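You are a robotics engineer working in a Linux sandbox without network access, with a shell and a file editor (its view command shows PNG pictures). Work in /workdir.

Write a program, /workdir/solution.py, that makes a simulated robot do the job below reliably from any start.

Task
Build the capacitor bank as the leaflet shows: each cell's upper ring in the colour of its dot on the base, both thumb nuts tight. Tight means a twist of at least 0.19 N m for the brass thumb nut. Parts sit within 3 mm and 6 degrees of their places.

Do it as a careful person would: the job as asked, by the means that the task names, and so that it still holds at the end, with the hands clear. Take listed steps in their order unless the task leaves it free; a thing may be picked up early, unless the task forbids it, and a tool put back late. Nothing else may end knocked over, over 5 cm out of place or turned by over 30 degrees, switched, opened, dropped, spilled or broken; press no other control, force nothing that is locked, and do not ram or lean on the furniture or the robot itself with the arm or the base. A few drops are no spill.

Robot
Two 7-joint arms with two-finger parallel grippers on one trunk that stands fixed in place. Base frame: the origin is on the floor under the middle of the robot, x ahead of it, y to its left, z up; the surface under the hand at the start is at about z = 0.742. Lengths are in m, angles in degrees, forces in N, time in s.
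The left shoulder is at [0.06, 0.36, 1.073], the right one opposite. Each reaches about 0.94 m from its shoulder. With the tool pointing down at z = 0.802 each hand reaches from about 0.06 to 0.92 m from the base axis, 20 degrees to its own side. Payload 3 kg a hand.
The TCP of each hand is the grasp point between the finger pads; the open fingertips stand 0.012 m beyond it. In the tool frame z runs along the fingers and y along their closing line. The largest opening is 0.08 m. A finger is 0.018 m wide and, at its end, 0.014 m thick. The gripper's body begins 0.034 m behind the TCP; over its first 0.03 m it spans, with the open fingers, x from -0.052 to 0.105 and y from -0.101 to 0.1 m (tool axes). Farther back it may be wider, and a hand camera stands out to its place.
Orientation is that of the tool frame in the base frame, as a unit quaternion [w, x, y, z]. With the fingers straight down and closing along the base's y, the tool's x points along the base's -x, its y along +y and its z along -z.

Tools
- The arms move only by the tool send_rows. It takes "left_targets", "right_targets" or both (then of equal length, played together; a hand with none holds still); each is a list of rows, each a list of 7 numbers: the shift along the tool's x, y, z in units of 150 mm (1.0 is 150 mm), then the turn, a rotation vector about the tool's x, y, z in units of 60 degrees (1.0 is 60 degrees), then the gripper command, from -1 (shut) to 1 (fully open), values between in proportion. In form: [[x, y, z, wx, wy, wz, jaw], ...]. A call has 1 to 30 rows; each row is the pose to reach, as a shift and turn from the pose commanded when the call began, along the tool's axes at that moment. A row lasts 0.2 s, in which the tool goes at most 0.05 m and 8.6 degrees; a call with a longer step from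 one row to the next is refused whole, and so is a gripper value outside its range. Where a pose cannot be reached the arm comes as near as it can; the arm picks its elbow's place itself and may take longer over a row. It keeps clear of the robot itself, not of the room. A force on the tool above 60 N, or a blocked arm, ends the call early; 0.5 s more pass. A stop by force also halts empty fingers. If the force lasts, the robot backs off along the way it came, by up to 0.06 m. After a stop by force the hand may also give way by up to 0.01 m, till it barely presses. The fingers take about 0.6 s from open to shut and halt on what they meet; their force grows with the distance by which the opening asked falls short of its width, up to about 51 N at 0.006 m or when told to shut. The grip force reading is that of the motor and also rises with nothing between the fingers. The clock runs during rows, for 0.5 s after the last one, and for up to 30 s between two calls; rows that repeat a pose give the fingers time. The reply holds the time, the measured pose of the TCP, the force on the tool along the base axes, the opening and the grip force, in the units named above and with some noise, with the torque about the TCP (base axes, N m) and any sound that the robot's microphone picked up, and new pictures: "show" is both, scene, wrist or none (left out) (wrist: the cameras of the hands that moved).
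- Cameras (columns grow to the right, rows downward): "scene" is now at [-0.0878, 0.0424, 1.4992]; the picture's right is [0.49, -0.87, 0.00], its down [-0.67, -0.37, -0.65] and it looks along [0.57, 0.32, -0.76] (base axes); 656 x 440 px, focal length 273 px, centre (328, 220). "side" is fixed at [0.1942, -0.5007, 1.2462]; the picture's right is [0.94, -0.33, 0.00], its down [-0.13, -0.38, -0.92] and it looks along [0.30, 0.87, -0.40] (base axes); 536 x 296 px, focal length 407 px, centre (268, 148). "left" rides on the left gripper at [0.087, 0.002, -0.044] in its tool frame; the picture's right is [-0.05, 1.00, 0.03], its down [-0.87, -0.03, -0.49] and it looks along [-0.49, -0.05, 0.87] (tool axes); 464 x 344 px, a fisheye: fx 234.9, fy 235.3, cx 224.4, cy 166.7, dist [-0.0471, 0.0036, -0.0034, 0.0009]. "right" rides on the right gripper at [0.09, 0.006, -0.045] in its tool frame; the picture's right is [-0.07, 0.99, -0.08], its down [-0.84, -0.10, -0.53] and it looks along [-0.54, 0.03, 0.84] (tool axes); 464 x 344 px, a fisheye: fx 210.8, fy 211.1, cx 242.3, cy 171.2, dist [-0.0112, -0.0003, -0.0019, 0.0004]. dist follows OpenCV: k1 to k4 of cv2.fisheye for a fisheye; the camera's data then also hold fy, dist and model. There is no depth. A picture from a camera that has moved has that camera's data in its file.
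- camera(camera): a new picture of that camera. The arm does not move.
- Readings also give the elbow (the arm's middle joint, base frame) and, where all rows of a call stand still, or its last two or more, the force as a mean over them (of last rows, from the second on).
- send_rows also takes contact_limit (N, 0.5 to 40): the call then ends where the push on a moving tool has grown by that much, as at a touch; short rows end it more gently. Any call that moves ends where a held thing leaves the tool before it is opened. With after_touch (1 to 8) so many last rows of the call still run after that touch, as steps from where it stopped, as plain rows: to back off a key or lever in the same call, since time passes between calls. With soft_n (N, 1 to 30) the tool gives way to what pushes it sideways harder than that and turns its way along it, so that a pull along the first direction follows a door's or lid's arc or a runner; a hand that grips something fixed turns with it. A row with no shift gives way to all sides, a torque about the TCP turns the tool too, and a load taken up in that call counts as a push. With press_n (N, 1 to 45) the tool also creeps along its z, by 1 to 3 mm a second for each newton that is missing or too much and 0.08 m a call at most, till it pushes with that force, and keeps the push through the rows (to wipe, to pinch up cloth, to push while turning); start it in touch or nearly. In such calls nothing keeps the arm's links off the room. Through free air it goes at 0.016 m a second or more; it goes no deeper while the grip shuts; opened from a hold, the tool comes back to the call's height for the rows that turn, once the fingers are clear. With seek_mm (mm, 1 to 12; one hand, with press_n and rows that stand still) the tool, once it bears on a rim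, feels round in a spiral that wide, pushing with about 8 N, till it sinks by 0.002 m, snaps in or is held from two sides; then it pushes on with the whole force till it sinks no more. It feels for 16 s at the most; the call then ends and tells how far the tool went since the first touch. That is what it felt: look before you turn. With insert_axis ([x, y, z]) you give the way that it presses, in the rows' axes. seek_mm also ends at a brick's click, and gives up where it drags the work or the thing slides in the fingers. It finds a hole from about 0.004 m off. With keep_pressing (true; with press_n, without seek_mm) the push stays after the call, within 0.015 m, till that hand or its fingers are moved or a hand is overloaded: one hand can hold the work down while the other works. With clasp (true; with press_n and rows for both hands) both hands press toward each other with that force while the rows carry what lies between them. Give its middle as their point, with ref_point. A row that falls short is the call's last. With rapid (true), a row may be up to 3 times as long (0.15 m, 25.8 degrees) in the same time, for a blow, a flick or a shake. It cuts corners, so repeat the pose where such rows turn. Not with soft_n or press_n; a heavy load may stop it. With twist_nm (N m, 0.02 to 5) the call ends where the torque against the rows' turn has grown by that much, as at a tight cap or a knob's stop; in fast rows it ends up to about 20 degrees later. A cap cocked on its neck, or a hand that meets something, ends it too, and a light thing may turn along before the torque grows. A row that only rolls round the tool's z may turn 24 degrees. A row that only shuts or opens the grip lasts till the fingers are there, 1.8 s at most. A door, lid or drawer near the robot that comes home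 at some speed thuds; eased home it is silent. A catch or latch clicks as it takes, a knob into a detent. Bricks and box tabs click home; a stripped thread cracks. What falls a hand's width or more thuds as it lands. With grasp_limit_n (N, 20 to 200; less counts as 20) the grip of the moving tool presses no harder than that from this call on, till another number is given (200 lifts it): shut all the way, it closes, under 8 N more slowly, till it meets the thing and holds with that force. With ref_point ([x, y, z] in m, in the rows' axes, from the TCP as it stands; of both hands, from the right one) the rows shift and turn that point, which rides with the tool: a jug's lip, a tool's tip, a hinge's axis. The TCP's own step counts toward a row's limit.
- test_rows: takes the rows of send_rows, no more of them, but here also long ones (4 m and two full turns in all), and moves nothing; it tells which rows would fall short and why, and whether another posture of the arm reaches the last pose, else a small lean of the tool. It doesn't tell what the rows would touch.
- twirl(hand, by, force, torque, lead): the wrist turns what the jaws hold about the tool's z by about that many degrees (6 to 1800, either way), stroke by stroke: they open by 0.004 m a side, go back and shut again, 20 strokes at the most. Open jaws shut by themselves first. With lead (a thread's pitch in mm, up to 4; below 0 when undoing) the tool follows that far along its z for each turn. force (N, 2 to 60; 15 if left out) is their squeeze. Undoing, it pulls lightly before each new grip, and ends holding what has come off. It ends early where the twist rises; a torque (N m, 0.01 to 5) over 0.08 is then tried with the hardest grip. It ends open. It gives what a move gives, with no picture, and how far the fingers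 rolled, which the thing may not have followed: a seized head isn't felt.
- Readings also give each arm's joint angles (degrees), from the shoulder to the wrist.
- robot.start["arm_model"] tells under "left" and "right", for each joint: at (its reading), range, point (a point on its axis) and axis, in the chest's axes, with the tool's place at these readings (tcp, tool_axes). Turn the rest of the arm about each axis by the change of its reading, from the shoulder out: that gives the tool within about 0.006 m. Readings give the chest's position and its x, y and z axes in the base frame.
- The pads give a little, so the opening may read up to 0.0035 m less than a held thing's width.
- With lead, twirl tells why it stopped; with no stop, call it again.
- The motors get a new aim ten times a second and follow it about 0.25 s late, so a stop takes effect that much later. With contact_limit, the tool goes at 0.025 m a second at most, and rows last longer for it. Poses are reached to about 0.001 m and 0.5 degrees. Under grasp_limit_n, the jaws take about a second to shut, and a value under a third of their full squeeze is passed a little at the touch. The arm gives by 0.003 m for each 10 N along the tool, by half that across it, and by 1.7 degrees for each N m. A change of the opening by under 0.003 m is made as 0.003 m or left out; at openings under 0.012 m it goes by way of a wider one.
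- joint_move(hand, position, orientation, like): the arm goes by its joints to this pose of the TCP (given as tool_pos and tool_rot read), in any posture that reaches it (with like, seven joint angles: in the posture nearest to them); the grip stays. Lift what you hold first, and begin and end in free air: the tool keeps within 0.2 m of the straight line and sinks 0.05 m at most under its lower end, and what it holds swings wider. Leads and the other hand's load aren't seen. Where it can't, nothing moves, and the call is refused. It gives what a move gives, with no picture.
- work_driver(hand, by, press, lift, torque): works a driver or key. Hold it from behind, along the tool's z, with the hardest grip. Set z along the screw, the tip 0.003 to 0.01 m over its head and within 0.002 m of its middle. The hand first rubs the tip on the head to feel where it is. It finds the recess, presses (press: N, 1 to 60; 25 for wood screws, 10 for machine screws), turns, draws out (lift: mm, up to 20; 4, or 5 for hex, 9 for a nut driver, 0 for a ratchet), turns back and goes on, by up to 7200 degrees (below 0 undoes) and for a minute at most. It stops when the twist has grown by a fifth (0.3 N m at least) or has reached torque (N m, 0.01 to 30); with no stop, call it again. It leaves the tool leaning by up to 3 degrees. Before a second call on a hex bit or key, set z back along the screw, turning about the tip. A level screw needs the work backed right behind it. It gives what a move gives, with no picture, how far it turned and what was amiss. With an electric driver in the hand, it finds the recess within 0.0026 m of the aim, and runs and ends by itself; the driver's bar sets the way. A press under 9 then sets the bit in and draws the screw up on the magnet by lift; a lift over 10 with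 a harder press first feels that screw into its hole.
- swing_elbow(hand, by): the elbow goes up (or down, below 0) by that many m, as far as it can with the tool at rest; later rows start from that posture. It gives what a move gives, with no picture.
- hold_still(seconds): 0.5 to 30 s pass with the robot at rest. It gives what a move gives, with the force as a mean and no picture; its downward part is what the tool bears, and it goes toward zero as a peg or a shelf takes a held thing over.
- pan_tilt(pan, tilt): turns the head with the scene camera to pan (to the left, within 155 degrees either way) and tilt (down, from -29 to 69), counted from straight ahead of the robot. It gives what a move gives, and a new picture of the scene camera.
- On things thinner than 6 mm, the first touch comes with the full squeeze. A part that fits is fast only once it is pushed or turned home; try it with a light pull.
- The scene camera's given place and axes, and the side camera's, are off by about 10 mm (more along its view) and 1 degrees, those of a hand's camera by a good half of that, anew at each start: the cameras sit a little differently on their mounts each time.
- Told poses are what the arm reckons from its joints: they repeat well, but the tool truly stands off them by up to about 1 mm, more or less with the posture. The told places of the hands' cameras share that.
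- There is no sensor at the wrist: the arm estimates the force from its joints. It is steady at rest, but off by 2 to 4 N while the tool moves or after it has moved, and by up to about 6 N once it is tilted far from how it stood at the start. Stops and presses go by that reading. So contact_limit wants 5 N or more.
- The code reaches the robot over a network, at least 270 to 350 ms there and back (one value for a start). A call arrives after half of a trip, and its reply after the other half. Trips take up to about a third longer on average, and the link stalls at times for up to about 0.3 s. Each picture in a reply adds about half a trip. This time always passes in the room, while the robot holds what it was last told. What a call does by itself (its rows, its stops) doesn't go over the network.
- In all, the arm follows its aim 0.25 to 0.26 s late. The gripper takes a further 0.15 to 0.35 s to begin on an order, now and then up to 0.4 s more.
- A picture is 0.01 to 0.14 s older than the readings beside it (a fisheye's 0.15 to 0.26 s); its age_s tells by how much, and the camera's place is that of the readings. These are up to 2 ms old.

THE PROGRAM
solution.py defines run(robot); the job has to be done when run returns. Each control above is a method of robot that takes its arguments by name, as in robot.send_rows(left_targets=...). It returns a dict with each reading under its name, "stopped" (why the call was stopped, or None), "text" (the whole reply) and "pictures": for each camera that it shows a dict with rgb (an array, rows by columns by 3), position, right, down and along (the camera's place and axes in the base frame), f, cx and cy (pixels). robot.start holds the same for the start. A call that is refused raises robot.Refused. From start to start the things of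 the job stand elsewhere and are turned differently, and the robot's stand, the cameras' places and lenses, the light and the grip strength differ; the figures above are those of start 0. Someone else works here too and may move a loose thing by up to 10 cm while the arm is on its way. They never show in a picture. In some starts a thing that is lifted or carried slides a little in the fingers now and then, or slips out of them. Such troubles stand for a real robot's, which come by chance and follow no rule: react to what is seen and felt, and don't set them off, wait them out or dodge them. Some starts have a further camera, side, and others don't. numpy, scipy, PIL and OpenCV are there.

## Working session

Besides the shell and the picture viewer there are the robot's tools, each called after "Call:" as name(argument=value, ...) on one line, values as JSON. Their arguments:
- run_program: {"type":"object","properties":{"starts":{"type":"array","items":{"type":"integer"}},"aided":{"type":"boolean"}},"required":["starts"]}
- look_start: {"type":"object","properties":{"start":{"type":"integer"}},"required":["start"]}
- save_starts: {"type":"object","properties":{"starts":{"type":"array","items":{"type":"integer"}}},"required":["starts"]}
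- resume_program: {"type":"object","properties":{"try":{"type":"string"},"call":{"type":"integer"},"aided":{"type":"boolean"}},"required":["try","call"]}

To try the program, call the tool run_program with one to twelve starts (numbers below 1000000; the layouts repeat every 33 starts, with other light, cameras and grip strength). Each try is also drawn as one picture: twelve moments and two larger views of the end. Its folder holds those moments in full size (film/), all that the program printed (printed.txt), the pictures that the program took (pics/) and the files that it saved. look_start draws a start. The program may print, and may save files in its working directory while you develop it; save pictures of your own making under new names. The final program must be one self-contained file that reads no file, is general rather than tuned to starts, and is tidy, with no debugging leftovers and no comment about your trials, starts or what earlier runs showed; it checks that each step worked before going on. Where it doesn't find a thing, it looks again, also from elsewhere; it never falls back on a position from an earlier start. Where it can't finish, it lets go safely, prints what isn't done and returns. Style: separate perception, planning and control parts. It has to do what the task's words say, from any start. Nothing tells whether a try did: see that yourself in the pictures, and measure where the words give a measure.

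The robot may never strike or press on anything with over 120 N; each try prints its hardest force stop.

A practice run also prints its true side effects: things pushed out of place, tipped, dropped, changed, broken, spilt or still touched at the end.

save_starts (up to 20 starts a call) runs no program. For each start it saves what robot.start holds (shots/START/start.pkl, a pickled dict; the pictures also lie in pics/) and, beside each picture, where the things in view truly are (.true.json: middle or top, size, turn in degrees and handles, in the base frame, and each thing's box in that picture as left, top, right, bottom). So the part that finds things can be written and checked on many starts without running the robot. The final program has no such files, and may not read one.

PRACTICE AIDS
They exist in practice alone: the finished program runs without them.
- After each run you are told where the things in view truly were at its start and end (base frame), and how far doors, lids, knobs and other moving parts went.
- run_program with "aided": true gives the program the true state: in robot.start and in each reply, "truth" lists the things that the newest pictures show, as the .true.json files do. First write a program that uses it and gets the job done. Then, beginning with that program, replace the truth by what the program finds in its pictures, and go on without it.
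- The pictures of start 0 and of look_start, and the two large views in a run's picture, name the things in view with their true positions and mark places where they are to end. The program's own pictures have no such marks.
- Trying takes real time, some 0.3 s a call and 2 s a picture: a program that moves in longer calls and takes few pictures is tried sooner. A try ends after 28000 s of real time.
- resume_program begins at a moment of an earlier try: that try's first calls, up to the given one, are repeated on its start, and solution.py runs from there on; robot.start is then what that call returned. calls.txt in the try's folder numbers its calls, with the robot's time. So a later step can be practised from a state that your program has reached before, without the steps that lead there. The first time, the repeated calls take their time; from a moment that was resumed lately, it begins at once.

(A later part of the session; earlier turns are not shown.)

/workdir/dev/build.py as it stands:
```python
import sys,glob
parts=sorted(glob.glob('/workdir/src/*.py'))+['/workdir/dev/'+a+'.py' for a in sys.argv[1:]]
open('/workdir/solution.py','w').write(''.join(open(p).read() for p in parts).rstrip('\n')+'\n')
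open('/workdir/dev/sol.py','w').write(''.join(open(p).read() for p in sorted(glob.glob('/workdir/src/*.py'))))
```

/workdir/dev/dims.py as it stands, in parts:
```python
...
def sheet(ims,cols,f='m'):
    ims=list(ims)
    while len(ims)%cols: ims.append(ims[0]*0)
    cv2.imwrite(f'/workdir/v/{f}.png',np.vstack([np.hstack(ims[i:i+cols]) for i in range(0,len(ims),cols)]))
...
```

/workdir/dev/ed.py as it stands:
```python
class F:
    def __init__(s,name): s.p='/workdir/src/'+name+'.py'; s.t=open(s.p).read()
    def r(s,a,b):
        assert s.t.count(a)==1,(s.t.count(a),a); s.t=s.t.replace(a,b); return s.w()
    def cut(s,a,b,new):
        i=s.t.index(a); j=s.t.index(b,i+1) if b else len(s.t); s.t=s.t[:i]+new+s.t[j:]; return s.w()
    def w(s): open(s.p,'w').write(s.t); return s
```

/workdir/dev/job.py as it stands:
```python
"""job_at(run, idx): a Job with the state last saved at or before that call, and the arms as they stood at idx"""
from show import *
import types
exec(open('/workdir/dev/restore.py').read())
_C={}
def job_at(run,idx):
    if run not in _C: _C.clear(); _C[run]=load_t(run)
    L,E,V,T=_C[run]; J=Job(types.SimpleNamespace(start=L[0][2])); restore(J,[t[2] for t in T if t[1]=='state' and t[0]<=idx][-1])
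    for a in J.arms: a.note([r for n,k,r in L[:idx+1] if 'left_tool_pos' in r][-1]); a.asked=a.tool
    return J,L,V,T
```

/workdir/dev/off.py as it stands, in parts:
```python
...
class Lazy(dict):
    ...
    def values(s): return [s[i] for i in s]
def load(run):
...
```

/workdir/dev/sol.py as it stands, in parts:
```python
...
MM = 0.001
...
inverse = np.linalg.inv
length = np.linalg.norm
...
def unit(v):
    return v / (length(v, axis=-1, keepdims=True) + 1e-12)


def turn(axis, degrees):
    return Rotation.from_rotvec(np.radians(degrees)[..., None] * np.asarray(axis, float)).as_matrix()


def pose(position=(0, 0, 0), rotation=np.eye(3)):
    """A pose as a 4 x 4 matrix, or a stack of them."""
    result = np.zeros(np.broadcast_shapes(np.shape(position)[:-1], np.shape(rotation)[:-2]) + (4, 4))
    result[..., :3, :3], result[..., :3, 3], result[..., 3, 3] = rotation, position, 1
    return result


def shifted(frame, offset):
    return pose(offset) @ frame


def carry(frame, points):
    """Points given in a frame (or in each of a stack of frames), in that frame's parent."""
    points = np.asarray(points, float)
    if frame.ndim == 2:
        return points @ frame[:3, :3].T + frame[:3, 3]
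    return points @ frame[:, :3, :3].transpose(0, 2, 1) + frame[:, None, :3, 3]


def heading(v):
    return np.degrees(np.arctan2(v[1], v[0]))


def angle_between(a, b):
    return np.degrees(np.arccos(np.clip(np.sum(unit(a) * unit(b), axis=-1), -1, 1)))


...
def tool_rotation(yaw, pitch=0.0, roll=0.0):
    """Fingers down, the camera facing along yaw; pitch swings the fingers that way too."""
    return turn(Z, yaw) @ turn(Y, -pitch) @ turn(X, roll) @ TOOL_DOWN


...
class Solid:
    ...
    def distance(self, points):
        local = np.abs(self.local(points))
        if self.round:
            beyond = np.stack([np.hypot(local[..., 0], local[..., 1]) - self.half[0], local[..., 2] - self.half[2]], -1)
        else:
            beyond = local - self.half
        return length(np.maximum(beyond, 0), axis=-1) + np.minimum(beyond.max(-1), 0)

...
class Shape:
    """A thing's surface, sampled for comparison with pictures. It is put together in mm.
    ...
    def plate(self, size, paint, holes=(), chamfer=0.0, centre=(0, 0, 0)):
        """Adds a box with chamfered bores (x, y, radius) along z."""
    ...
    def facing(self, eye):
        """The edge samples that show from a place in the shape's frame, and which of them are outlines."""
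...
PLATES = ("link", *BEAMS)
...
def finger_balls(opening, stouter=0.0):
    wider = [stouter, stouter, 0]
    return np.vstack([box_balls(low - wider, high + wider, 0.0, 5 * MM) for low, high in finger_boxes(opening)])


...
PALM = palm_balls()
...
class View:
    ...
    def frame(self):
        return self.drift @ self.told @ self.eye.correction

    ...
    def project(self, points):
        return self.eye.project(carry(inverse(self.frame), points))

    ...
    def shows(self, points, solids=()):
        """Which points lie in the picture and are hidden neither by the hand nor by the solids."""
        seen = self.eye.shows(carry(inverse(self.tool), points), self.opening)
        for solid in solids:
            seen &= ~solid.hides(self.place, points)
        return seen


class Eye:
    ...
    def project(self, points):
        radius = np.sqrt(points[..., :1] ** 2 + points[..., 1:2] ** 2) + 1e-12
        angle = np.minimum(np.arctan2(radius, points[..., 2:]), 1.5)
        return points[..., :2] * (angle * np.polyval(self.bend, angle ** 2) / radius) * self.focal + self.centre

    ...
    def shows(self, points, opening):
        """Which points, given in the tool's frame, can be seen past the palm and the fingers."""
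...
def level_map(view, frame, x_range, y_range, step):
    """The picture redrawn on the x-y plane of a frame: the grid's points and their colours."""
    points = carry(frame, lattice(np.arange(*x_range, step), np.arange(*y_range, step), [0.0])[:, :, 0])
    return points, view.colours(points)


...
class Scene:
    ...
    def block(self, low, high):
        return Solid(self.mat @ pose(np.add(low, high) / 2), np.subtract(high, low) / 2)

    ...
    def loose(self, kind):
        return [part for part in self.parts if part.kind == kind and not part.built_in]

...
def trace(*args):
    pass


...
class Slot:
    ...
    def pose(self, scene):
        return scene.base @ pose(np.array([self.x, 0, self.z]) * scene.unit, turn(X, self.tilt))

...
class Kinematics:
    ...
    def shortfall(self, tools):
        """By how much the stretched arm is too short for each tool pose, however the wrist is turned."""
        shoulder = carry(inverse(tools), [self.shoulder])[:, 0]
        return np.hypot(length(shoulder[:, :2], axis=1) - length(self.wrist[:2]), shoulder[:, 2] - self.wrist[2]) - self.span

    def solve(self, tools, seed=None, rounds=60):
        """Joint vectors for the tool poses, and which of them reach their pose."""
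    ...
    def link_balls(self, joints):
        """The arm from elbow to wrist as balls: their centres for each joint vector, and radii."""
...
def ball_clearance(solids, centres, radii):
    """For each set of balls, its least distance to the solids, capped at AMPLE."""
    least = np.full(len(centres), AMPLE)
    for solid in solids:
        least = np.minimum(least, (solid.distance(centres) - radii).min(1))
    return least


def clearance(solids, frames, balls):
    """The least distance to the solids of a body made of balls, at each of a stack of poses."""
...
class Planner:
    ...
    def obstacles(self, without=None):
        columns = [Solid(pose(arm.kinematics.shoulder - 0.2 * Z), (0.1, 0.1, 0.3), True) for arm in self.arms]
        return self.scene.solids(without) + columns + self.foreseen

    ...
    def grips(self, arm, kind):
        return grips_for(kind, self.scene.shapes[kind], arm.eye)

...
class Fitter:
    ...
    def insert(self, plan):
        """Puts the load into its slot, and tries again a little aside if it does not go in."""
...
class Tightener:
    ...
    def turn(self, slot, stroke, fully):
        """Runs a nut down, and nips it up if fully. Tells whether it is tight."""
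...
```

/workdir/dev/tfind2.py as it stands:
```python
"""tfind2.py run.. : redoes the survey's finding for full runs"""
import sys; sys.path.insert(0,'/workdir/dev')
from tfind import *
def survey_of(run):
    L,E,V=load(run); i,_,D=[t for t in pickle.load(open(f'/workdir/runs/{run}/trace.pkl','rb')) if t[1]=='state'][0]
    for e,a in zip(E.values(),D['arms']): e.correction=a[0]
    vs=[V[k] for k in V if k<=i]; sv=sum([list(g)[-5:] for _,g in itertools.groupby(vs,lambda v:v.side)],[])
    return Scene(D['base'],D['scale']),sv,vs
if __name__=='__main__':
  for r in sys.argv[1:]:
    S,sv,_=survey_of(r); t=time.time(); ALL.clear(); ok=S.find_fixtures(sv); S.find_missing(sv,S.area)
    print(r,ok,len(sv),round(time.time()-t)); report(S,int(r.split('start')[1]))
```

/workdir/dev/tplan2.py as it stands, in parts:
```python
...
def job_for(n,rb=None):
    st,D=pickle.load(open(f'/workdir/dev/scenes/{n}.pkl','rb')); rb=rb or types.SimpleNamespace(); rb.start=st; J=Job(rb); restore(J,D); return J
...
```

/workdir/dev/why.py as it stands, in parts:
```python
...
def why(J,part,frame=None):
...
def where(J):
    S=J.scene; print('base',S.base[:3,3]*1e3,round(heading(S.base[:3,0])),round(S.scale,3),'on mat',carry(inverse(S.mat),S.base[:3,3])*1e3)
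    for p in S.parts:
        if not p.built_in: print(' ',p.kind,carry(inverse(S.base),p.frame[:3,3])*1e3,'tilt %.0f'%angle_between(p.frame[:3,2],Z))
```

Call:
resume_program(try="020_start67", call=598, aided=true)

```text
start 67: the program ran to its end; ended at 1838 s after 262 calls; force stops 0; side effects: none; picture: runs/021_start67/film.png
truly, at the start (base frame, m): blue cell middle [0.833, 0.329, 0.747], turned -127.0 degrees; blue cell middle [0.59, 0.248, 0.771], turned 171.0 degrees; blue cell middle [0.651, 0.322, 0.771], turned 172.0 degrees; blue cell middle [0.608, 0.421, 0.747], turned -142.0 degrees; blue cell middle [0.72, 0.421, 0.747], turned 130.0 degrees; blue cell middle [0.726, 0.263, 0.771], turned 14.0 degrees; copper link middle [0.443, -0.171, 0.747], turned -104.0 degrees; copper link middle [0.488, -0.185, 0.747], turned -104.0 degrees; copper link middle [0.534, -0.201, 0.747], turned 81.0 degrees; copper link middle [0.586, -0.21, 0.747], turned -82.0 degrees; copper link middle [0.626, -0.22, 0.747], turned 97.0 degrees; cell frame middle [0.481, 0.064, 0.735], turned 73.0 degrees; clamp bar middle [0.546, 0.04, 0.734], turned 79.0 degrees; red terminal post middle [0.698, -0.058, 0.741], turned -80.0 degrees; black terminal post middle [0.717, -0.271, 0.741], turned 12.0 degrees; brass thumb nut middle [0.452, -0.302, 0.736], turned -117.0 degrees
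truly, at the end (base frame, m): blue cell middle [0.625, -0.044, 0.782], turned 27.0 degrees; blue cell middle [0.668, 0.067, 0.781], turned -31.0 degrees; blue cell middle [0.611, -0.081, 0.782], turned -76.0 degrees; blue cell middle [0.683, 0.104, 0.781], turned -177.0 degrees; blue cell middle [0.654, 0.03, 0.781], turned 121.0 degrees; blue cell middle [0.64, -0.007, 0.781], turned -14.0 degrees; copper link middle [0.618, -0.062, 0.746], turned -111.0 degrees; copper link middle [0.676, 0.086, 0.746], turned -111.0 degrees; copper link middle [0.647, 0.012, 0.746], turned 69.0 degrees; copper link middle [0.661, 0.049, 0.816], turned -111.0 degrees; copper link middle [0.632, -0.026, 0.817], turned 67.0 degrees; cell frame middle [0.647, 0.011, 0.763], turned 69.0 degrees; clamp bar middle [0.646, 0.012, 0.823], turned 69.0 degrees; red terminal post middle [0.683, 0.104, 0.824], turned 95.0 degrees; black terminal post middle [0.611, -0.081, 0.824], turned -6.0 degrees; brass thumb nut middle [0.598, -0.114, 0.833], turned -16.0 degrees
the bank is built
cpu 58.1
```

```bash
cd /workdir; grep -E ' nip |turning|trouble' runs/021_start67/out.txt | sed -E 's/ +\[[0-9]+\] nip//' | tr '\n' '|' ; echo; cat /tmp/w1.txt
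```

```text
right hand: turning the right thumb nut|right hand: turning the left thumb nut| 3.0 -0.02 -0.06 0.5| 4.5 -0.05 -0.06 0.4| 6.8 -0.12 -0.06 0.3| 10.1 0.06 -0.06 0.4| 15.2 0.06 -0.06 0.1| 20.0 0.03 -0.06 0.1| 20.0 -0.08 -0.06 0.1| 20.0 0.03 -0.06 0.1| 20.0 0.07 -0.06 0.1| 20.0 -0.06 -0.06 0.1| 20.0 -0.02 -0.06 0.1| 20.0 0.09 -0.06 0.1| 20.0 -0.12 -0.06 0.1| 20.0 0.08 -0.06 0.1| 20.0 0.08 -0.06 0.1| 20.0 -0.03 -0.06 0.1| 20.0 0.09 -0.06 0.1| 20.0 -0.04 -0.06 0.1| 20.0 -0.14 -0.06 0.1| 20.0 0.05 -0.06 0.1| 20.0 0.02 -0.06 0.1| 20.0 -0.09 -0.06 0.1| 20.0 0.06 -0.06 0.1| 20.0 -0.03 -0.06 0.1| 20.0 -0.10 -0.06 0.1| 20.0 -0.13 -0.06 0.1| 20.0 0.00 -0.06 0.1| 20.0 -0.07 -0.06 0.1| 20.0 0.14 -0.06 0.1| 20.0 -0.04 -0.06 0.1| 20.0 -0.20 -0.06 0.1| 20.0 0.02 -0.06 0.1| 20.0 -0.12 -0.06 0.1| 20.0 0.17 -0.06 0.1| 20.0 0.20 -0.06 0.1| 18.0 0.31 -0.06 0.8| 5.6 0.19 -0.06 0.3| 5.5 0.13 -0.06 0.4| 6.1 0.23 -0.06 -0.0| 6.8 0.15 -0.06 0.3| 7.7 0.29 -0.06 0.1| 5.7 0.16 -0.06 0.0| 6.4 0.31 -0.06 -0.1| 4.9 0.34 -0.06 -0.1| 4.5 0.40 -0.06 -0.1| 3.0 0.47 -0.06 -0.1| 3.0 0.30 -0.06 -0.2| 3.0 0.23 -0.06 0.3| 3.0 0.35 -0.06 0.4| 3.9 0.31 -0.06 0.6| 3.8 0.39 -0.06 0.6| 3.0 0.35 -0.06 0.7| 3.0 0.34 -0.06 0.8| 3.0 0.39 -0.06 0.8| 3.0 0.46 -0.06 0.8| 3.0 0.51 -0.06 0.8|right hand: turning the right thumb nut| 3.0 -0.16 -0.01 -0.1| 4.5 0.07 -0.01 -0.0| 6.8 -0.03 -0.01 0.0| 10.1 -0.04 -0.01 0.1| 15.2 0.08 -0.01 0.1| 20.0 0.10 -0.01 0.1| 20.0 -0.08 -0.01 0.1| 20.0 -0.01 -0.01 0.1| 20.0 -0.01 -0.01 0.1| 20.0 0.02 -0.01 0.1| 20.0 0.00 -0.01 0.1| 20.0 -0.02 -0.01 0.1| 20.0 -0.18 -0.01 0.1| 20.0 0.13 -0.01 0.1| 20.0 0.09 -0.01 0.1| 20.0 -0.02 -0.01 0.1| 19.9 0.27 -0.01 0.1| 14.4 0.01 -0.01 -0.0| 17.6 0.07 -0.01 -0.1| 14.0 0.10 -0.01 0.4| 20.0 0.25 -0.01 0.4| 11.3 0.10 -0.01 0.2| 10.1 0.20 -0.01 -0.1|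 6.8 0.40 -0.01 0.1| 5.5 0.18 -0.01 0.2| 4.8 0.31 -0.01 0.2| 3.8 0.30 -0.01 0.3| 4.7 0.23 -0.01 0.5| 4.2 0.07 -0.01 0.1| 6.3 0.07 -0.01 0.1| 9.5 0.28 -0.01 -0.5| 11.3 0.27 -0.01 0.3| 6.2 0.18 -0.01 -0.0| 5.2 0.18 -0.01 0.2| 6.1 0.40 -0.01 0.3| 4.9 0.33 -0.01 0.5| 3.6 0.26 -0.01 0.6| 3.0 0.41 -0.01 0.4| 3.0 0.52 -0.01 0.3| 3.0 0.21 -0.01 0.3| 3.0 0.34 -0.01 0.2| 3.0 -0.02 -0.01 0.3| 4.5 0.08 -0.01 4.9|
base [816.7  63.4 759.6] -94 1.028 on mat [ 9.2 25.1 14.4]
  bar [ -18.3 -180.5  -10.3] tilt 0
  frame [  -4.4 -117.5   -9.8] tilt 0
  cell [-236.6   53.    29.9] tilt 180
  cell [-234.7 -191.9    3.6] tilt 90
  cell [-299.5  -28.8   29.4] tilt 180
  cell [-393.8  -86.6    3.6] tilt 90
  cell [-218.6  -94.3   30.6] tilt 180
  cell [-11.6  74.3   3.6] tilt 90
  link [233.   36.5   1.7] tilt 0
  link [ 262.1 -111.6    1.6] tilt 0
  link [255.2 -61.7   1.5] tilt 0
  link [ 261.6 -158.5    1.5] tilt 0
  link [237.2 -11.3   1.5] tilt 0
  nut [ 277.9 -202.8   -7.7] tilt 0
  black post [363.7 -19.6  -3.1] tilt 0
  red post [329.8  86.2  -3.1] tilt 0
  nut [ 344.1 -174.4   -7.7] tilt 0
**no link can be brought into its place
base [816.7  63.4 759.6] -94 1.028 on mat [ 9.2 25.1 14.4]
  bar [ -18.3 -180.5  -10.3] tilt 0
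  frame [  -4.4 -117.5   -9.8] tilt 0
  cell [-236.6   53.    29.9] tilt 180
  cell [-234.7 -191.9    3.6] tilt 90
  cell [-299.5  -28.8   29.4] tilt 180
  cell [-393.8  -86.6    3.6] tilt 90
  cell [-218.6  -94.3   30.6] tilt 180
  cell [-11.6  74.3   3.6] tilt 90
  link [233.   36.5   1.7] tilt 0
  link [255.2 -61.7   1.5] tilt 0
  link [237.2 -11.3   1.5] tilt 0
  nut [ 277.9 -202.8   -7.7] tilt 0
  black post [363.7 -19.6  -3.1] tilt 0
  red post [329.8  86.2  -3.1] tilt 0
  nut [ 344.1 -174.4   -7.7] tilt 0
take
left 14 reach 0 (-70.3) 
left 12 reach 0 (-86.1) 
right 14 reach 8 (9.4) fing 8 (1.7) palm 3 (37.7) gap 3 (14.0) ik 3 (1.0) links 3 (37.0) up 3 (1.0) 
right 12 reach 7 (90.9) fing 7 (8.7) palm 1 (5.2) gap 1 (14.0) ik 1 (1.0) links 1 (37.0) up 1 (1.0) 
take
left 14 reach 0 (-3.8) 
left 12 reach 0 (-10.7) 
right 14 reach 14 (101.4) fing 14 (1.5) palm 13 (38.5) gap 13 (14.0) ik 13 (1.0) links 13 (37.0) up 13 (1.0) 
right 12 reach 9 (184.1) fing 9 (8.5) palm 7 (38.5) gap 7 (14.0) ik 7 (1.0) links 7 (37.0) up 7 (1.0) 
take
left 14 reach 0 (-44.0) 
left 12 reach 0 (-28.0) 
right 14 reach 14 (51.4) fing 14 (1.6) palm 12 (35.1) gap 12 (14.0) ik 12 (1.0) links 12 (37.0) up 12 (1.0) 
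right 12 reach 7 (134.8) fing 7 (8.6) palm 5 (18.3) gap 5 (14.0) ik 5 (1.0) links 5 (37.0) up 5 (1.0) 
lower link 3
left 14 reach 0 (-12.7) 
left 12 reach 5 (47.2) fing 0 (-1.2) 
right 14 reach 4 (14.5) fing 4 (1.6) palm 0 (-5.1) 
right 12 reach 5 (63.3) fing 0 (-1.2) 
upper link 1
left 14 reach 8 (23.6) fing 8 (39.8) palm 6 (38.5) gap 6 (14.0) ik 6 (1.0) links 6 (37.0) up 6 (1.0) 
left 12 reach 7 (109.4) fing 7 (37.3) palm 7 (24.8) gap 7 (14.0) ik 7 (1.0) links 7 (37.0) up 7 (1.0) 
right 14 reach 0 (-33.5) 
right 12 reach 1 (7.2) fing 1 (37.3) palm 1 (24.8) gap 1 (14.0) ik 1 (1.0) links 1 (37.0) up 1 (1.0) 
upper link 2
left 14 reach 4 (8.0) fing 4 (39.8) palm 4 (38.5) gap 4 (14.0) ik 4 (1.0) links 4 (37.0) up 2 (1.0) 
left 12 reach 5 (82.4) fing 5 (37.3) palm 5 (24.8) gap 5 (14.0) ik 5 (1.0) links 5 (37.0) up 5 (1.0) 
right 14 reach 2 (7.1) fing 2 (39.8) palm 1 (28.6) gap 1 (14.0) ik 1 (1.0) links 1 (37.0) up 1 (1.0) 
right 12 reach 5 (58.4) fing 5 (37.3) palm 5 (24.8) gap 5 (14.0) ik 5 (1.0) links 5 (37.0) up 5 (1.0) 
base [693.3 199.4 761.5] -83 1.015 on mat [ 9.8 24.7 14.2]
  bar [ -33.  -195.4  -10.1] tilt 0
  frame [ -20.7 -102.4   -9.6] tilt 0
  cell [-239.3   52.9   29.6] tilt 180
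  cell [-239.4  -92.9   29.2] tilt 180
  cell [-310.2  -20.1   29.4] tilt 180
  cell [-381.2  -53.7    3.6] tilt 90
  cell [-160.3   75.6    3.6] tilt 90
  cell [-318.7 -175.3    3.6] tilt 90
  link [225.7  87.9   1.2] tilt 0
  link [ 221.4 -121.4    4.4] tilt 0
  link [219.1 -73.3   1.6] tilt 0
  link [220.4  33.3   1.5] tilt 0
  link [226.4 -16.1   1.3] tilt 0
  nut [347.4 -17.4  -7.6] tilt 0
  red post [ 331.7 -175.6   -3. ] tilt 0
  nut [ 359.5 -121.7   -7.6] tilt 0
  black post [391.2 153.7  -3. ] tilt 0
L>ce:6(5/5) Lce5:3(27/65) L>ce:7(5/11) Lce1:3(27/65) L>ce:17(5/11) Rce3:4(36/55) Lup2:5(30/30) **no black post can be brought into its place
base [693.3 199.4 761.5] -83 1.015 on mat [ 9.8 24.7 14.2]
  bar [ -33.  -195.4  -10.1] tilt 0
  nut [347.4 -17.4  -7.6] tilt 0
  nut [ 359.5 -121.7   -7.6] tilt 0
  black post [391.2 153.7  -3. ] tilt 0
take
left 612 reach 0 (-89.3) 
right 612 reach 128 (37.4) fing 128 (8.4) palm 0 (-2.7) 
black post
left 612 reach 510 (212.9) fing 502 (7.1) palm 464 (38.5) gap 464 (14.0) ik 447 (1.0) links 446 (37.0) up 438 (1.0) 
right 612 reach 348 (125.9) fing 340 (7.1) palm 328 (38.5) gap 328 (14.0) ik 323 (1.0) links 323 (37.0) up 313 (1.0) 
```

```bash
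cd /workdir && export OMP_NUM_THREADS=1 OPENBLAS_NUM_THREADS=1 && python3 dev/build.py rec && cat > /tmp/w2.py <<'E'
import sys; sys.path.insert(0,'/workdir/dev')
from why import *
J=job_for(21); S=J.scene; P=J.planner; arm=J.arms[1]; part=S.loose('black post')[0]
print(part.frame[:3,3]*1e3, carry(inverse(S.mat),part.frame[:3,3])*1e3, carry(inverse(S.mat),arm.kinematics.shoulder)*1e3)
gs=P.grips(arm,part.kind); t=(part.frame@pose(rotation=turn(Z,np.arange(0,360,5)))@np.array([g.tool for g in gs])[:,None]).reshape(-1,4,4)
t=t[arm.kinematics.shortfall(t)<0.03]
P_=carry(t,PALM[:,:3]); C={k:(s.distance(P_)-PALM[:,3]).min(1) for k,s in S.fixtures.items()}; m=np.min(list(C.values()),0); sh=arm.kinematics.shortfall(t)
for lim in (0,0.01,0.02,0.03):
  for i in np.argsort(-np.where(sh<lim,m,-1))[:3]:
    l=inverse(S.mat)@t[i]; print('short %.0f'%(sh[i]*1e3),'tilt %.0f yaw %.0f'%(angle_between(t[i,:3,2],-Z),heading(l[:3,0])),{k:round(c[i]*1e3) for k,c in C.items() if c[i]<.03})
print(carry(inverse(S.mat),S.fixtures['leaflet'].frame[:3,3]),S.fixtures['leaflet'].half)
E
python3 /tmp/w2.py; ls shots/21/pics; ls runs | grep -E 'start(21|54|3|36)$'
```

```text
[ 893.1 -170.4  758.5] [401.  178.4  11.2] [ 488.5 -671.5  325.7]
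short -3 tilt 56 yaw 40 {'bench': 2, 'instruments': 26, 'fuse holder': -1}
short -2 tilt 48 yaw 40 {'bench': 12, 'instruments': 22, 'fuse holder': -2}
short -6 tilt 40 yaw 45 {'bench': 21, 'instruments': 11, 'fuse holder': -7}
short 7 tilt 48 yaw 35 {'bench': 12, 'instruments': 30, 'fuse holder': 4}
short 10 tilt 40 yaw 35 {'bench': 21, 'instruments': 25, 'fuse holder': 3}
short 7 tilt 56 yaw 35 {'bench': 2, 'leaflet': 27, 'fuse holder': 5}
short 17 tilt 48 yaw 30 {'bench': 12, 'leaflet': 30, 'fuse holder': 10}
short 19 tilt 40 yaw 30 {'bench': 21, 'fuse holder': 9}
short 7 tilt 48 yaw 35 {'bench': 12, 'instruments': 30, 'fuse holder': 4}
short 28 tilt 40 yaw 25 {'bench': 21, 'instruments': 29, 'fuse holder': 15}
short 30 tilt 32 yaw 25 {'instruments': 17, 'fuse holder': 12}
short 28 tilt 48 yaw 25 {'bench': 12, 'leaflet': 27, 'fuse holder': 18}
[0.  0.3 0.1] (np.float64(0.23200000000000004), np.float64(0.16704000000000002), 0.08)
000_left.json
000_left.png
000_left.true.json
000_right.json
000_right.png
000_right.true.json
000_scene.json
000_scene.png
000_scene.true.json
000_side.json
000_side.png
000_side.true.json
010_start21
010_start3
```

```bash
cd /workdir && export OMP_NUM_THREADS=1 OPENBLAS_NUM_THREADS=1 && cat dev/scenes.py | head -30; cat > dev/fx.py <<'E'
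"""fx.py run layout x y [n]: the survey views nearest a base-frame point with the fixtures drawn in"""
import sys; sys.path.insert(0,'/workdir/dev')
from why import *
run,n=sys.argv[1],int(sys.argv[2]); J=job_for(n); S=J.scene; L,E,V=load(run); p=np.array([float(sys.argv[3]),float(sys.argv[4]),S.bench])
for a in J.arms: E[a.side].correction=a.eye.correction
vs=sorted([v for v in V.values() if v.shows(p)],key=lambda v:length(v.place-p))[:int(sys.argv[5])]; ims=[]; k=3.4
for v in vs:
    c=np.clip(v.project(p).astype(int)-[110,90],0,[244,164]); im=cv2.resize((255*(v.rgb.clip(0,255)/255)**.75).astype(np.uint8)[c[1]:c[1]+180,c[0]:c[0]+220,::-1],None,fx=k,fy=k,interpolation=cv2.INTER_CUBIC)
    for name in ('instruments','fuse holder','leaflet','tray'):
        s=S.fixtures[name]; e=carry(s.frame,Shape(spacing=4).plate(np.array(s.half)*2e3,'').edges[:,0])
        for q in (v.project(e[v.shows(e)])-c+.5)*k-.5: cv2.circle(im,tuple(np.rint(q).astype(int)),1,(0,255,255) if name!='fuse holder' else (255,0,255),-1)
    ims.append(im)
sheet(ims,2)
E
python3 dev/fx.py 010_start21 21 0.86 -0.22 2
```

```text
"""scenes.py k n: redoes the finding on all 33 layouts' surveys (vs truth), saves dev/scenes/L.pkl"""
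import sys; sys.path.insert(0,'/workdir/dev')
from tfind2 import *
RUNS=SURVEYS+['013_start%d'%s for s in(5,8,9,10,12)]+['016_start%d'%s for s in(14,15,16,18,19,20)]+['019_start%d'%s for s in(22,23,25,27,29,31,32,34,35,37)]
os.makedirs('/workdir/dev/scenes',exist_ok=True)
for r in RUNS[int(sys.argv[1])::int(sys.argv[2])]:
    s=int(r.split('start')[1])
    if r in SURVEYS: L,E,vs,o=survey(r); S=Scene(*o['left'][0]); sv=vs[9:13]+vs[21:]; st=L[0][2]
    elif r<'014':
        L,E,V=load(r); st=L[0][2]; i=[t[0] for t in pickle.load(open(f'/workdir/runs/{r}/trace.pkl','rb')) if t[1]=='plan'][0]; vs=[V[k] for k in V if k<=i]
        sc=st['pictures']['scene']; b=find_base(vs[0],sc['position']+sc['along']*(.756-sc['position'][2])/sc['along'][2],.4)
        b=calibrate(E['left'],[v for v in vs[1:] if v.side=='left'][:8],*b,False); calibrate(E['right'],[v for v in vs if v.side=='right'][:8],*b,True)
        S=Scene(*b); sv=sum([list(g)[-5:] for _,g in itertools.groupby(vs,lambda v:v.side)],[])
    else: S,sv,vs=survey_of(r); st=pickle.load(open(f'/workdir/runs/{r}/log.pkl','rb'))[0][2]
    t=time.time(); ALL.clear(); ok=S.find_fixtures(sv); S.find_missing(sv,S.area); S.add_board(); print(r,ok,end=''); report(S,s if s<37 else s%33); sys.stdout.flush()
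    cor={v.side:v.eye.correction for v in sv}
    pickle.dump((st,dict(base=S.base,scale=S.scale,mat=S.mat,bench=S.bench,area=(S.area.x,S.area.y),fixtures={k:(q.frame,q.half,q.round,q.holes) for k,q in S.fixtures.items()},parts=[(q.kind,q.frame,False) for q in S.parts],slots=[],arms=[(cor[k],False,tool_of(st,k),.08,None,None,0) for k in('left','right')],plan=None)),open(f'/workdir/dev/scenes/{s%33}.pkl','wb'))
    L=V=vs=sv=None
```

View /workdir/v/m.png

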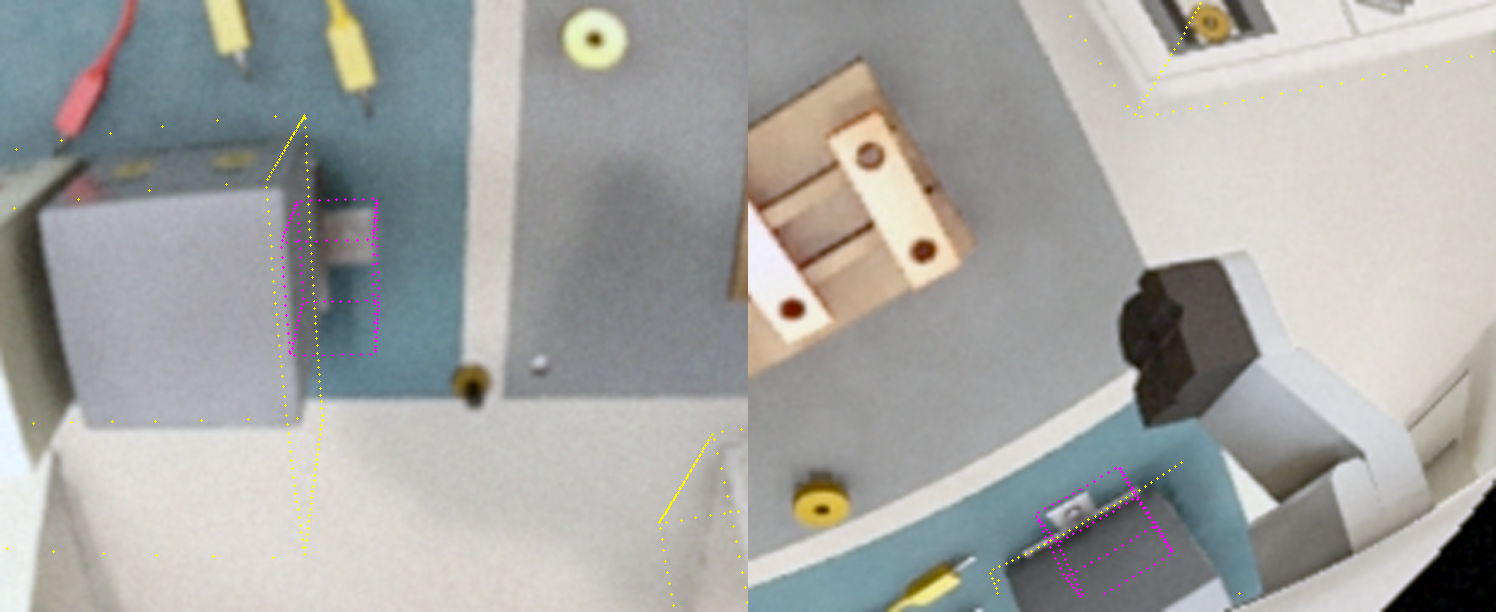

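```bash
cd /workdir && export OMP_NUM_THREADS=1 OPENBLAS_NUM_THREADS=1 && cat > dev/fx2.py <<'E'
import sys; sys.path.insert(0,'/workdir/dev')
from why import *
ims=[]
BOX=eval(sys.argv[2])
for run in sys.argv[1].split(','):
    T=pickle.load(open(f'/workdir/runs/{run}/trace.pkl','rb')); i0=[t[0] for t in T if t[1]=='state'][0]
    J,L,V,T=job_at(run,i0); S=J.scene; p=carry(S.mat,[.47,.1,.04])
    vs=sorted([v for v in V.values() if v.shows(p+np.array([X,-X,Y,-Y])*.03).all()],key=lambda v:length(v.place-p)); pick=[vs[0]]
    for v in vs:
        if len(pick)<3 and all(angle_between(v.place-p,w.place-p)>22 for w in pick): pick.append(v)
    for v in pick:
        z=unit(p-v.place); x=unit(np.cross(z,Z)); y=np.cross(z,x); F=pose(p,np.c_[y,x,-z]); s=.0004
        pts,im=level_map(v,F,(-.08,.08),(-.09,.09),s); im=np.ascontiguousarray((255*(im.clip(0,255)/255)**.75).astype(np.uint8)[:,:,::-1]); d=length(p-v.place)
        for b,col in zip(BOX,[(0,255,255),(255,0,255),(0,255,0)]):
            so=S.block(*b); sh=Shape(spacing=3).plate(np.array(so.half)*2e3,''); e=carry(so.frame,sh.facing(carry(inverse(so.frame),v.place))[0][:,0]); r=e-v.place; q=v.place+r*(d/(r@z))[:,None]-p
            for a,b_ in zip((q@x+.09)/s,(q@y+.08)/s): cv2.circle(im,(int(a),int(b_)),1,col,-1)
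        cv2.putText(im,run[-2:]+str((carry(inverse(S.mat),v.place)*1e3).round()),(4,16),0,.5,(0,0,255),1); ims.append(im)
sheet(ims,3)
E
python3 dev/fx2.py 020_start44,020_start43 "[((0.475,0.05,0),(0.57,0.15,0.09)),((0.445,0.085,0),(0.48,0.135,0.05))]"
```

```text
(no output)
```

View /workdir/v/m.png

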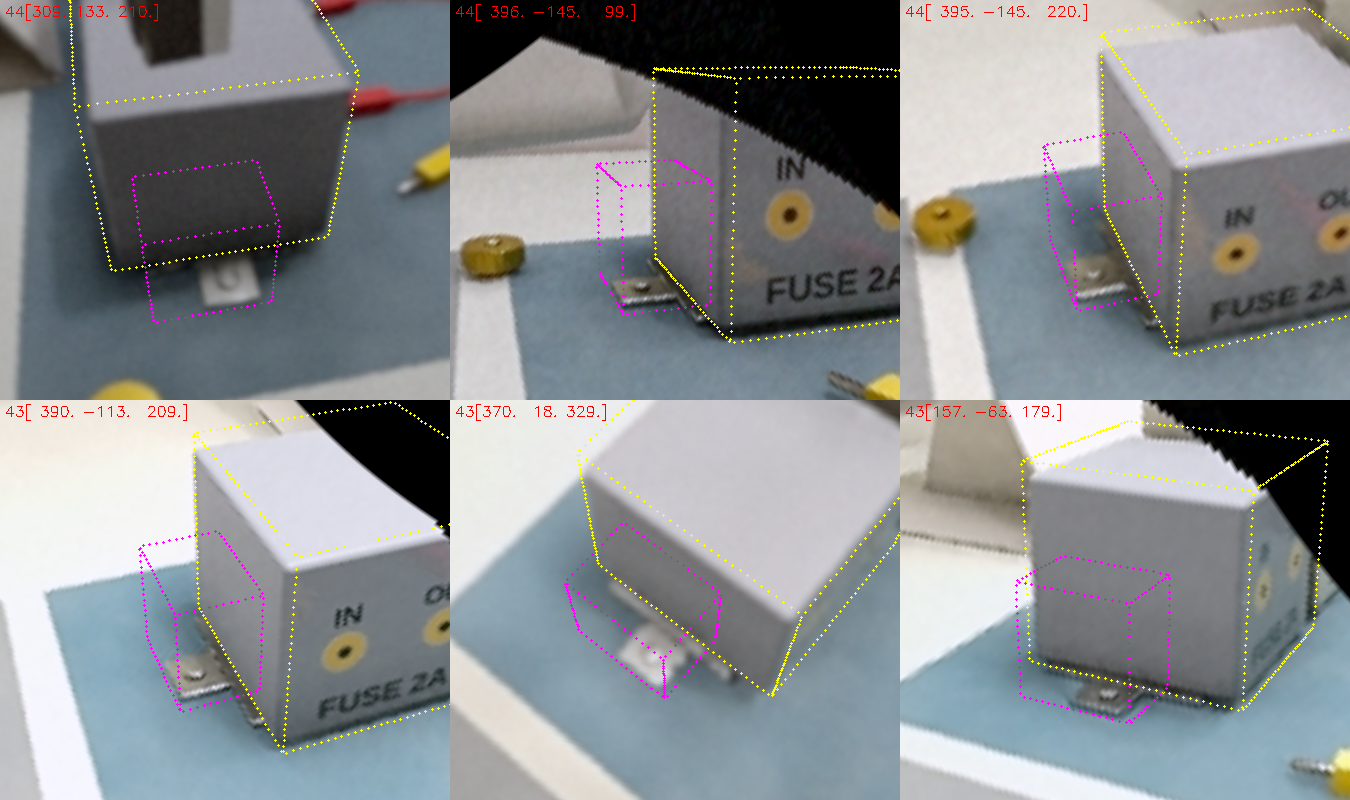

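```bash
cd /workdir && export OMP_NUM_THREADS=1 OPENBLAS_NUM_THREADS=1 && python3 - <<'E'
import sys; sys.path.insert(0,'dev')
from ed import F
F('b_shapes').r('''             "instruments": ((0.475, 0.045, 0), (1.5, 0.2, 0.1)),
             "fuse holder": ((0.445, 0.085, 0), (0.48, 0.135, 0.05)),
''','''             "rail": ((0.445, 0.08, 0), (0.48, 0.115, 0.012)),
             "fuse box": ((0.473, 0.045, 0), (0.57, 0.152, 0.09)),
             "instruments": ((0.55, 0.045, 0), (1.5, 0.2, 0.1)),
''')
g=F('g_plan')
g.r('''and a little askew for taking it."""''','''and a little askew where that does no harm."""''')
g.r('''        axis, skews = Z, np.zeros(1)
''','''        axis, skews, pivot, fall = frame[:3, 0], np.zeros(1), frame[:3, 3], 0
''')
g.r('''            skews = np.array([0, -14, 14, -27, 27])
        elif taking and part.kind in PLATES:
            axis, skews = frame[:3, 0], np.array([0, -4, 4, -9, 9])
        tools = np.concatenate([pose(tools[..., :3, 3], turn(axis, skew) @ tools[..., :3, :3]) for skew in skews], axis=1)
''','''            axis, skews, pivot = Z, np.array([0, -14, 14, -27, 27]), tools[..., :3, 3]
        elif taking and part.kind in PLATES:
            skews = np.array([0, -4, 4, -9, 9])
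        elif part.kind == "link":
            skews, fall = np.array([0, -4, 4]), 1.2 * MM
        tools = np.concatenate([pose(pivot + fall * bool(skew) * Z, turn(axis, skew)) @ shifted(tools, -pivot) for skew in skews], axis=1)
''')
E
python3 dev/build.py rec; (python3 dev/tplan2.py 28 21 > /tmp/p1.txt 2>&1 &); python3 dev/fx.py 010_start3 3 0.92 0.257 4; cat > /tmp/w3.py <<'E'
import sys; sys.path.insert(0,'/workdir/dev')
from why import *
J=job_for(3); S=J.scene; where(J); print([ (p.frame[:3,3]*1e3,p.frame[:3,2]) for p in S.loose('cell')]); s=S.fixtures['leaflet']; print(carry(inverse(S.mat),s.frame[:3,3])*1e3,np.array(s.half)*1e3, heading((inverse(S.mat)@s.frame)[:3,0]),S.mat[:3,3]*1e3,heading(S.mat[:3,0]))
print([round(job_for(n).scene.fixtures['leaflet'].half[0]*1e3) for n in range(33)])
E
python3 /tmp/w3.py
```

```text
base [649.6  48.1 755.4] -96 0.996 on mat [ 8.7 26.9 13.9]
  bar [ -38.3 -198.4  -10. ] tilt 0
  frame [ -25.  -107.5   -9.5] tilt 0
  cell [-229.7  -87.9   28.7] tilt 180
  cell [-242.8   55.3   28.6] tilt 180
  cell [-305.8  -22.4   28.5] tilt 180
  cell [-273.8 -168.6    3.5] tilt 90
  cell [-235.3  248.8    3.5] tilt 90
  cell [-129.4   97.9    3.5] tilt 90
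  link [227.7 -84.4   4.8] tilt 0
  link [ 213.2 -190.8    4.6] tilt 0
  link [ 220.  -130.3    4.6] tilt 0
  link [232.6 -27.2   4.2] tilt 0
  link [234.6  29.9   4.5] tilt 0
  nut [366.1  27.5  -7.5] tilt 0
  black post [ 26.3 119.2  -3. ] tilt 0
  red post [ 297.3 -239.1   -3. ] tilt 0
  nut [ 320.2 -159.2   -7.5] tilt 0
[(array([585. , 285.4, 784.2]), array([ 0., -0., -1.])), (array([728.8, 284.1, 784. ]), array([ 0., -0., -1.])), (array([657.7, 354.6, 783.9]), array([ 0.,  0., -1.])), (array([509.1, 337.2, 758.9]), array([-0.6, -0.8,  0. ])), (array([920.6, 257.4, 758.9]), array([-0.2, -1. , -0. ])), (array([759.9, 167.1, 758.9]), array([ 0.2, -1. , -0. ]))]
[ 29.3 336.8 103.4] [230.  165.6  80. ] 1.749999999999998 [624.4  60.9 741.5] -98.95826941454699
[208, 234, 220, 230, 226, 224, 218, 210, 230, 238, 208, 218, 224, 234, 232, 214, 200, 202, 212, 226, 230, 232, 210, 210, 238, 212, 226, 210, 234, 208, 202, 226, 236]
```

View /workdir/v/m.png

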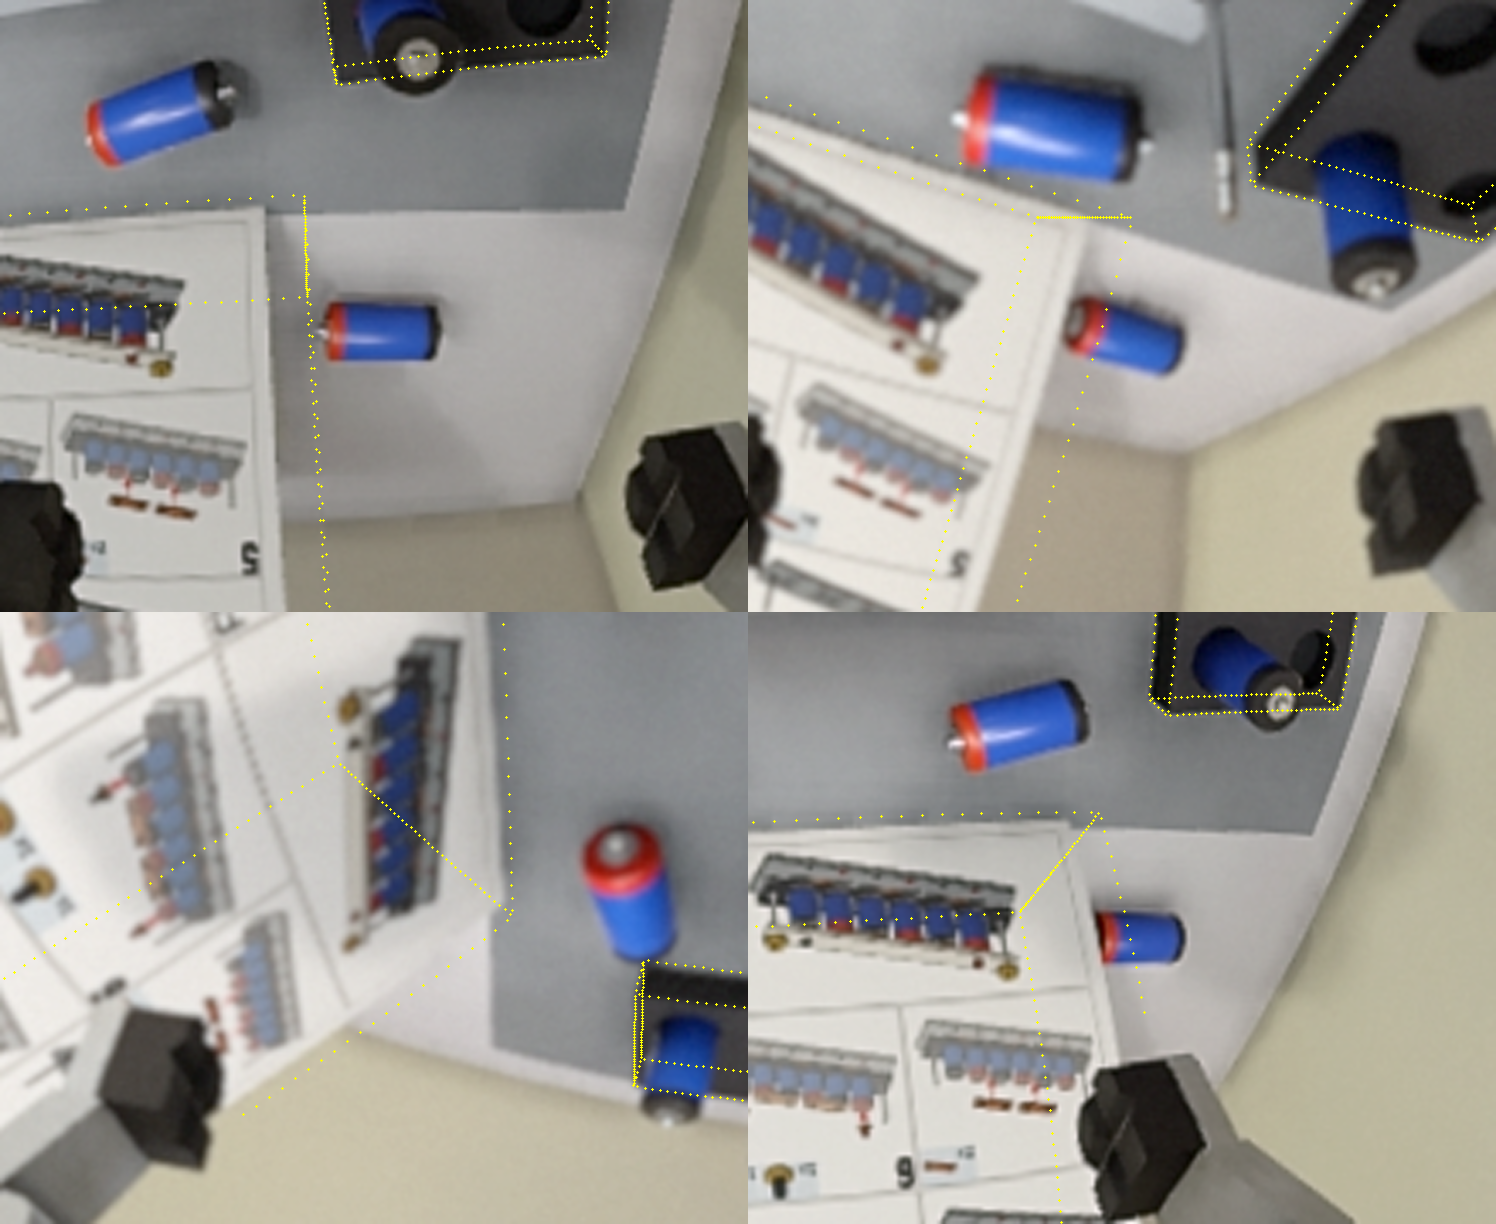

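```bash
cd /workdir && export OMP_NUM_THREADS=1 OPENBLAS_NUM_THREADS=1 && cat > /tmp/w3.py <<'E'
import sys; sys.path.insert(0,'/workdir/dev')
from why import *
J=job_for(3); S=J.scene; P=J.planner; arm=J.arms[0]; part=max(S.loose('cell'),key=lambda p:p.frame[0,3]); S.parts=[part]
why(J,part)
T=[];K=[]
for along in (-26,-16,0):
 for short in (2,7,10,13):
  for pitch in range(-40,41,10):
   for roll in range(-45,46,5):
    for skew in (0,-14,14,-27,27):
     for flip in (0,180):
      c=part.frame[:3,3]+along*MM*part.frame[:3,2]; R=turn(Z,skew)@turn(part.frame[:3,2],roll)@tool_rotation(heading(part.frame[:3,2])+flip,pitch)
      T.append(pose(c,R)@pose(-short*MM*Z)); K.append((along,short,pitch,roll,skew,flip))
T=np.array(T);K=np.array(K); sh=arm.kinematics.shortfall(T); m=sh<.012; T,K,sh=T[m],K[m],sh[m]; so=P.obstacles(part)
f=clearance(so,T,finger_balls(.039)); m=f>-.0013; T,K,sh,f=T[m],K[m],sh[m],f[m]; p=clearance(so,T,PALM); pb=clearance([S.fixtures['bench']],T,PALM)
for s in (2,7,10,13):
  for i in np.argsort(-np.where(K[:,1]==s,np.minimum(np.minimum(p+.0,pb),-sh),-1))[:5]:
    j,ok=arm.kinematics.solve(T[i:i+1]); print(K[i],'short %.0f fing %.1f palm %.0f bench %.0f'%(sh[i]*1e3,f[i]*1e3,p[i]*1e3,pb[i]*1e3),ok,np.degrees(j).round(),ball_clearance(so,*arm.kinematics.link_balls(j))*1e3)
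E
python3 /tmp/w3.py; cat /tmp/p1.txt
```

```text
left 2332 reach 538 (30.9) fing 0 (-3.0) 
left 26 reach 10 (41.8) fing 0 (-16.4) 
right 2332 reach 0 (-135.8) 
right 26 reach 0 (-169.5) 
[-26   2 -40   5 -27   0] short 9 fing 1.1 palm -5 bench 17 [False] [[   5.   30.    0.  110.    0.   40. -122.]] [40.]
[-26   2  40   5 -27 180] short 9 fing 1.1 palm -11 bench -11 [False] [[  5.  30.   0. 110.   0.  40.  58.]] [40.]
[-16   2  40   5 -27 180] short 9 fing 1.1 palm -11 bench -11 [False] [[  6.  30.   0. 110.   0.  40.  58.]] [40.]
[-16   2 -40   5 -27   0] short 9 fing 1.1 palm -12 bench 17 [False] [[   6.   30.    0.  110.    0.   40. -122.]] [40.]
[ 0 13 20 25 27  0] short -17 fing 1.3 palm -3 bench 13 [ True] [[  0.  76.  11.  52.   7.  24. -86.]] [40.]
[-16   7   0  25   0   0] short -3 fing -1.3 palm 6 bench 14 [ True] [[  4.  82.   2.  38.   2.  36. -99.]] [40.]
[-26   7   0  25  14   0] short -2 fing -1.3 palm 9 bench 14 [ True] [[  6.  83.  -2.  35.  -2.  37. -81.]] [40.]
[-26   7   0  25   0   0] short -2 fing -1.3 palm 14 bench 14 [ True] [[   4.   83.    3.   35.    2.   37. -100.]] [40.]
[-16   7   0  25 -14   0] short 1 fing -1.3 palm 10 bench 14 [False] [[   6.   30.    0.  110.    0.   40. -111.]] [40.]
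[-16   7   0  25  14   0] short -3 fing -1.3 palm -1 bench 14 [ True] [[  7.  82.  -3.  37.  -2.  36. -80.]] [40.]
[-16  10  20  25  27   0] short -13 fing -1.2 palm 10 bench 10 [ True] [[ -1.  78.  11.  48.   8.  26. -87.]] [40.]
[-26  10  20  25  27   0] short -11 fing -1.2 palm 10 bench 10 [ True] [[ -1.  78.  11.  47.   8.  27. -88.]] [40.]
[-26  10 -10  25 -14   0] short -8 fing 0.1 palm 11 bench 14 [ True] [[   5.   79.   -1.   44.   -0.   30. -108.]] [40.]
[-26  10  10  25  27   0] short -8 fing 0.1 palm 13 bench 14 [ True] [[  4.  79.   1.  44.   1.  30. -74.]] [40.]
[-26  10   0  30 -14   0] short -9 fing -1.1 palm 7 bench 7 [ True] [[  -1.   79.   10.   45.    7.   30. -123.]] [40.]
[-16  13  20  25  27   0] short -15 fing 1.3 palm 13 bench 13 [ True] [[ -1.  77.  11.  50.   8.  25. -87.]] [40.]
[-26  13  20  25  27   0] short -13 fing 1.3 palm 13 bench 13 [ True] [[ -1.  77.  11.  49.   8.  26. -88.]] [40.]
[-26  13   0  30   0   0] short -15 fing 1.5 palm 10 bench 10 [ True] [[   3.   76.    4.   50.    3.   24. -102.]] [40.]
[-26  13   0  30 -14   0] short -11 fing 1.5 palm 10 bench 10 [ True] [[  -1.   78.   10.   46.    7.   29. -123.]] [40.]
[-16  13   0  30 -14   0] short -12 fing 1.5 palm 10 bench 10 [ True] [[  -0.   77.   10.   48.    7.   28. -122.]] [40.]
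28 7s **no link can be brought into its place
```

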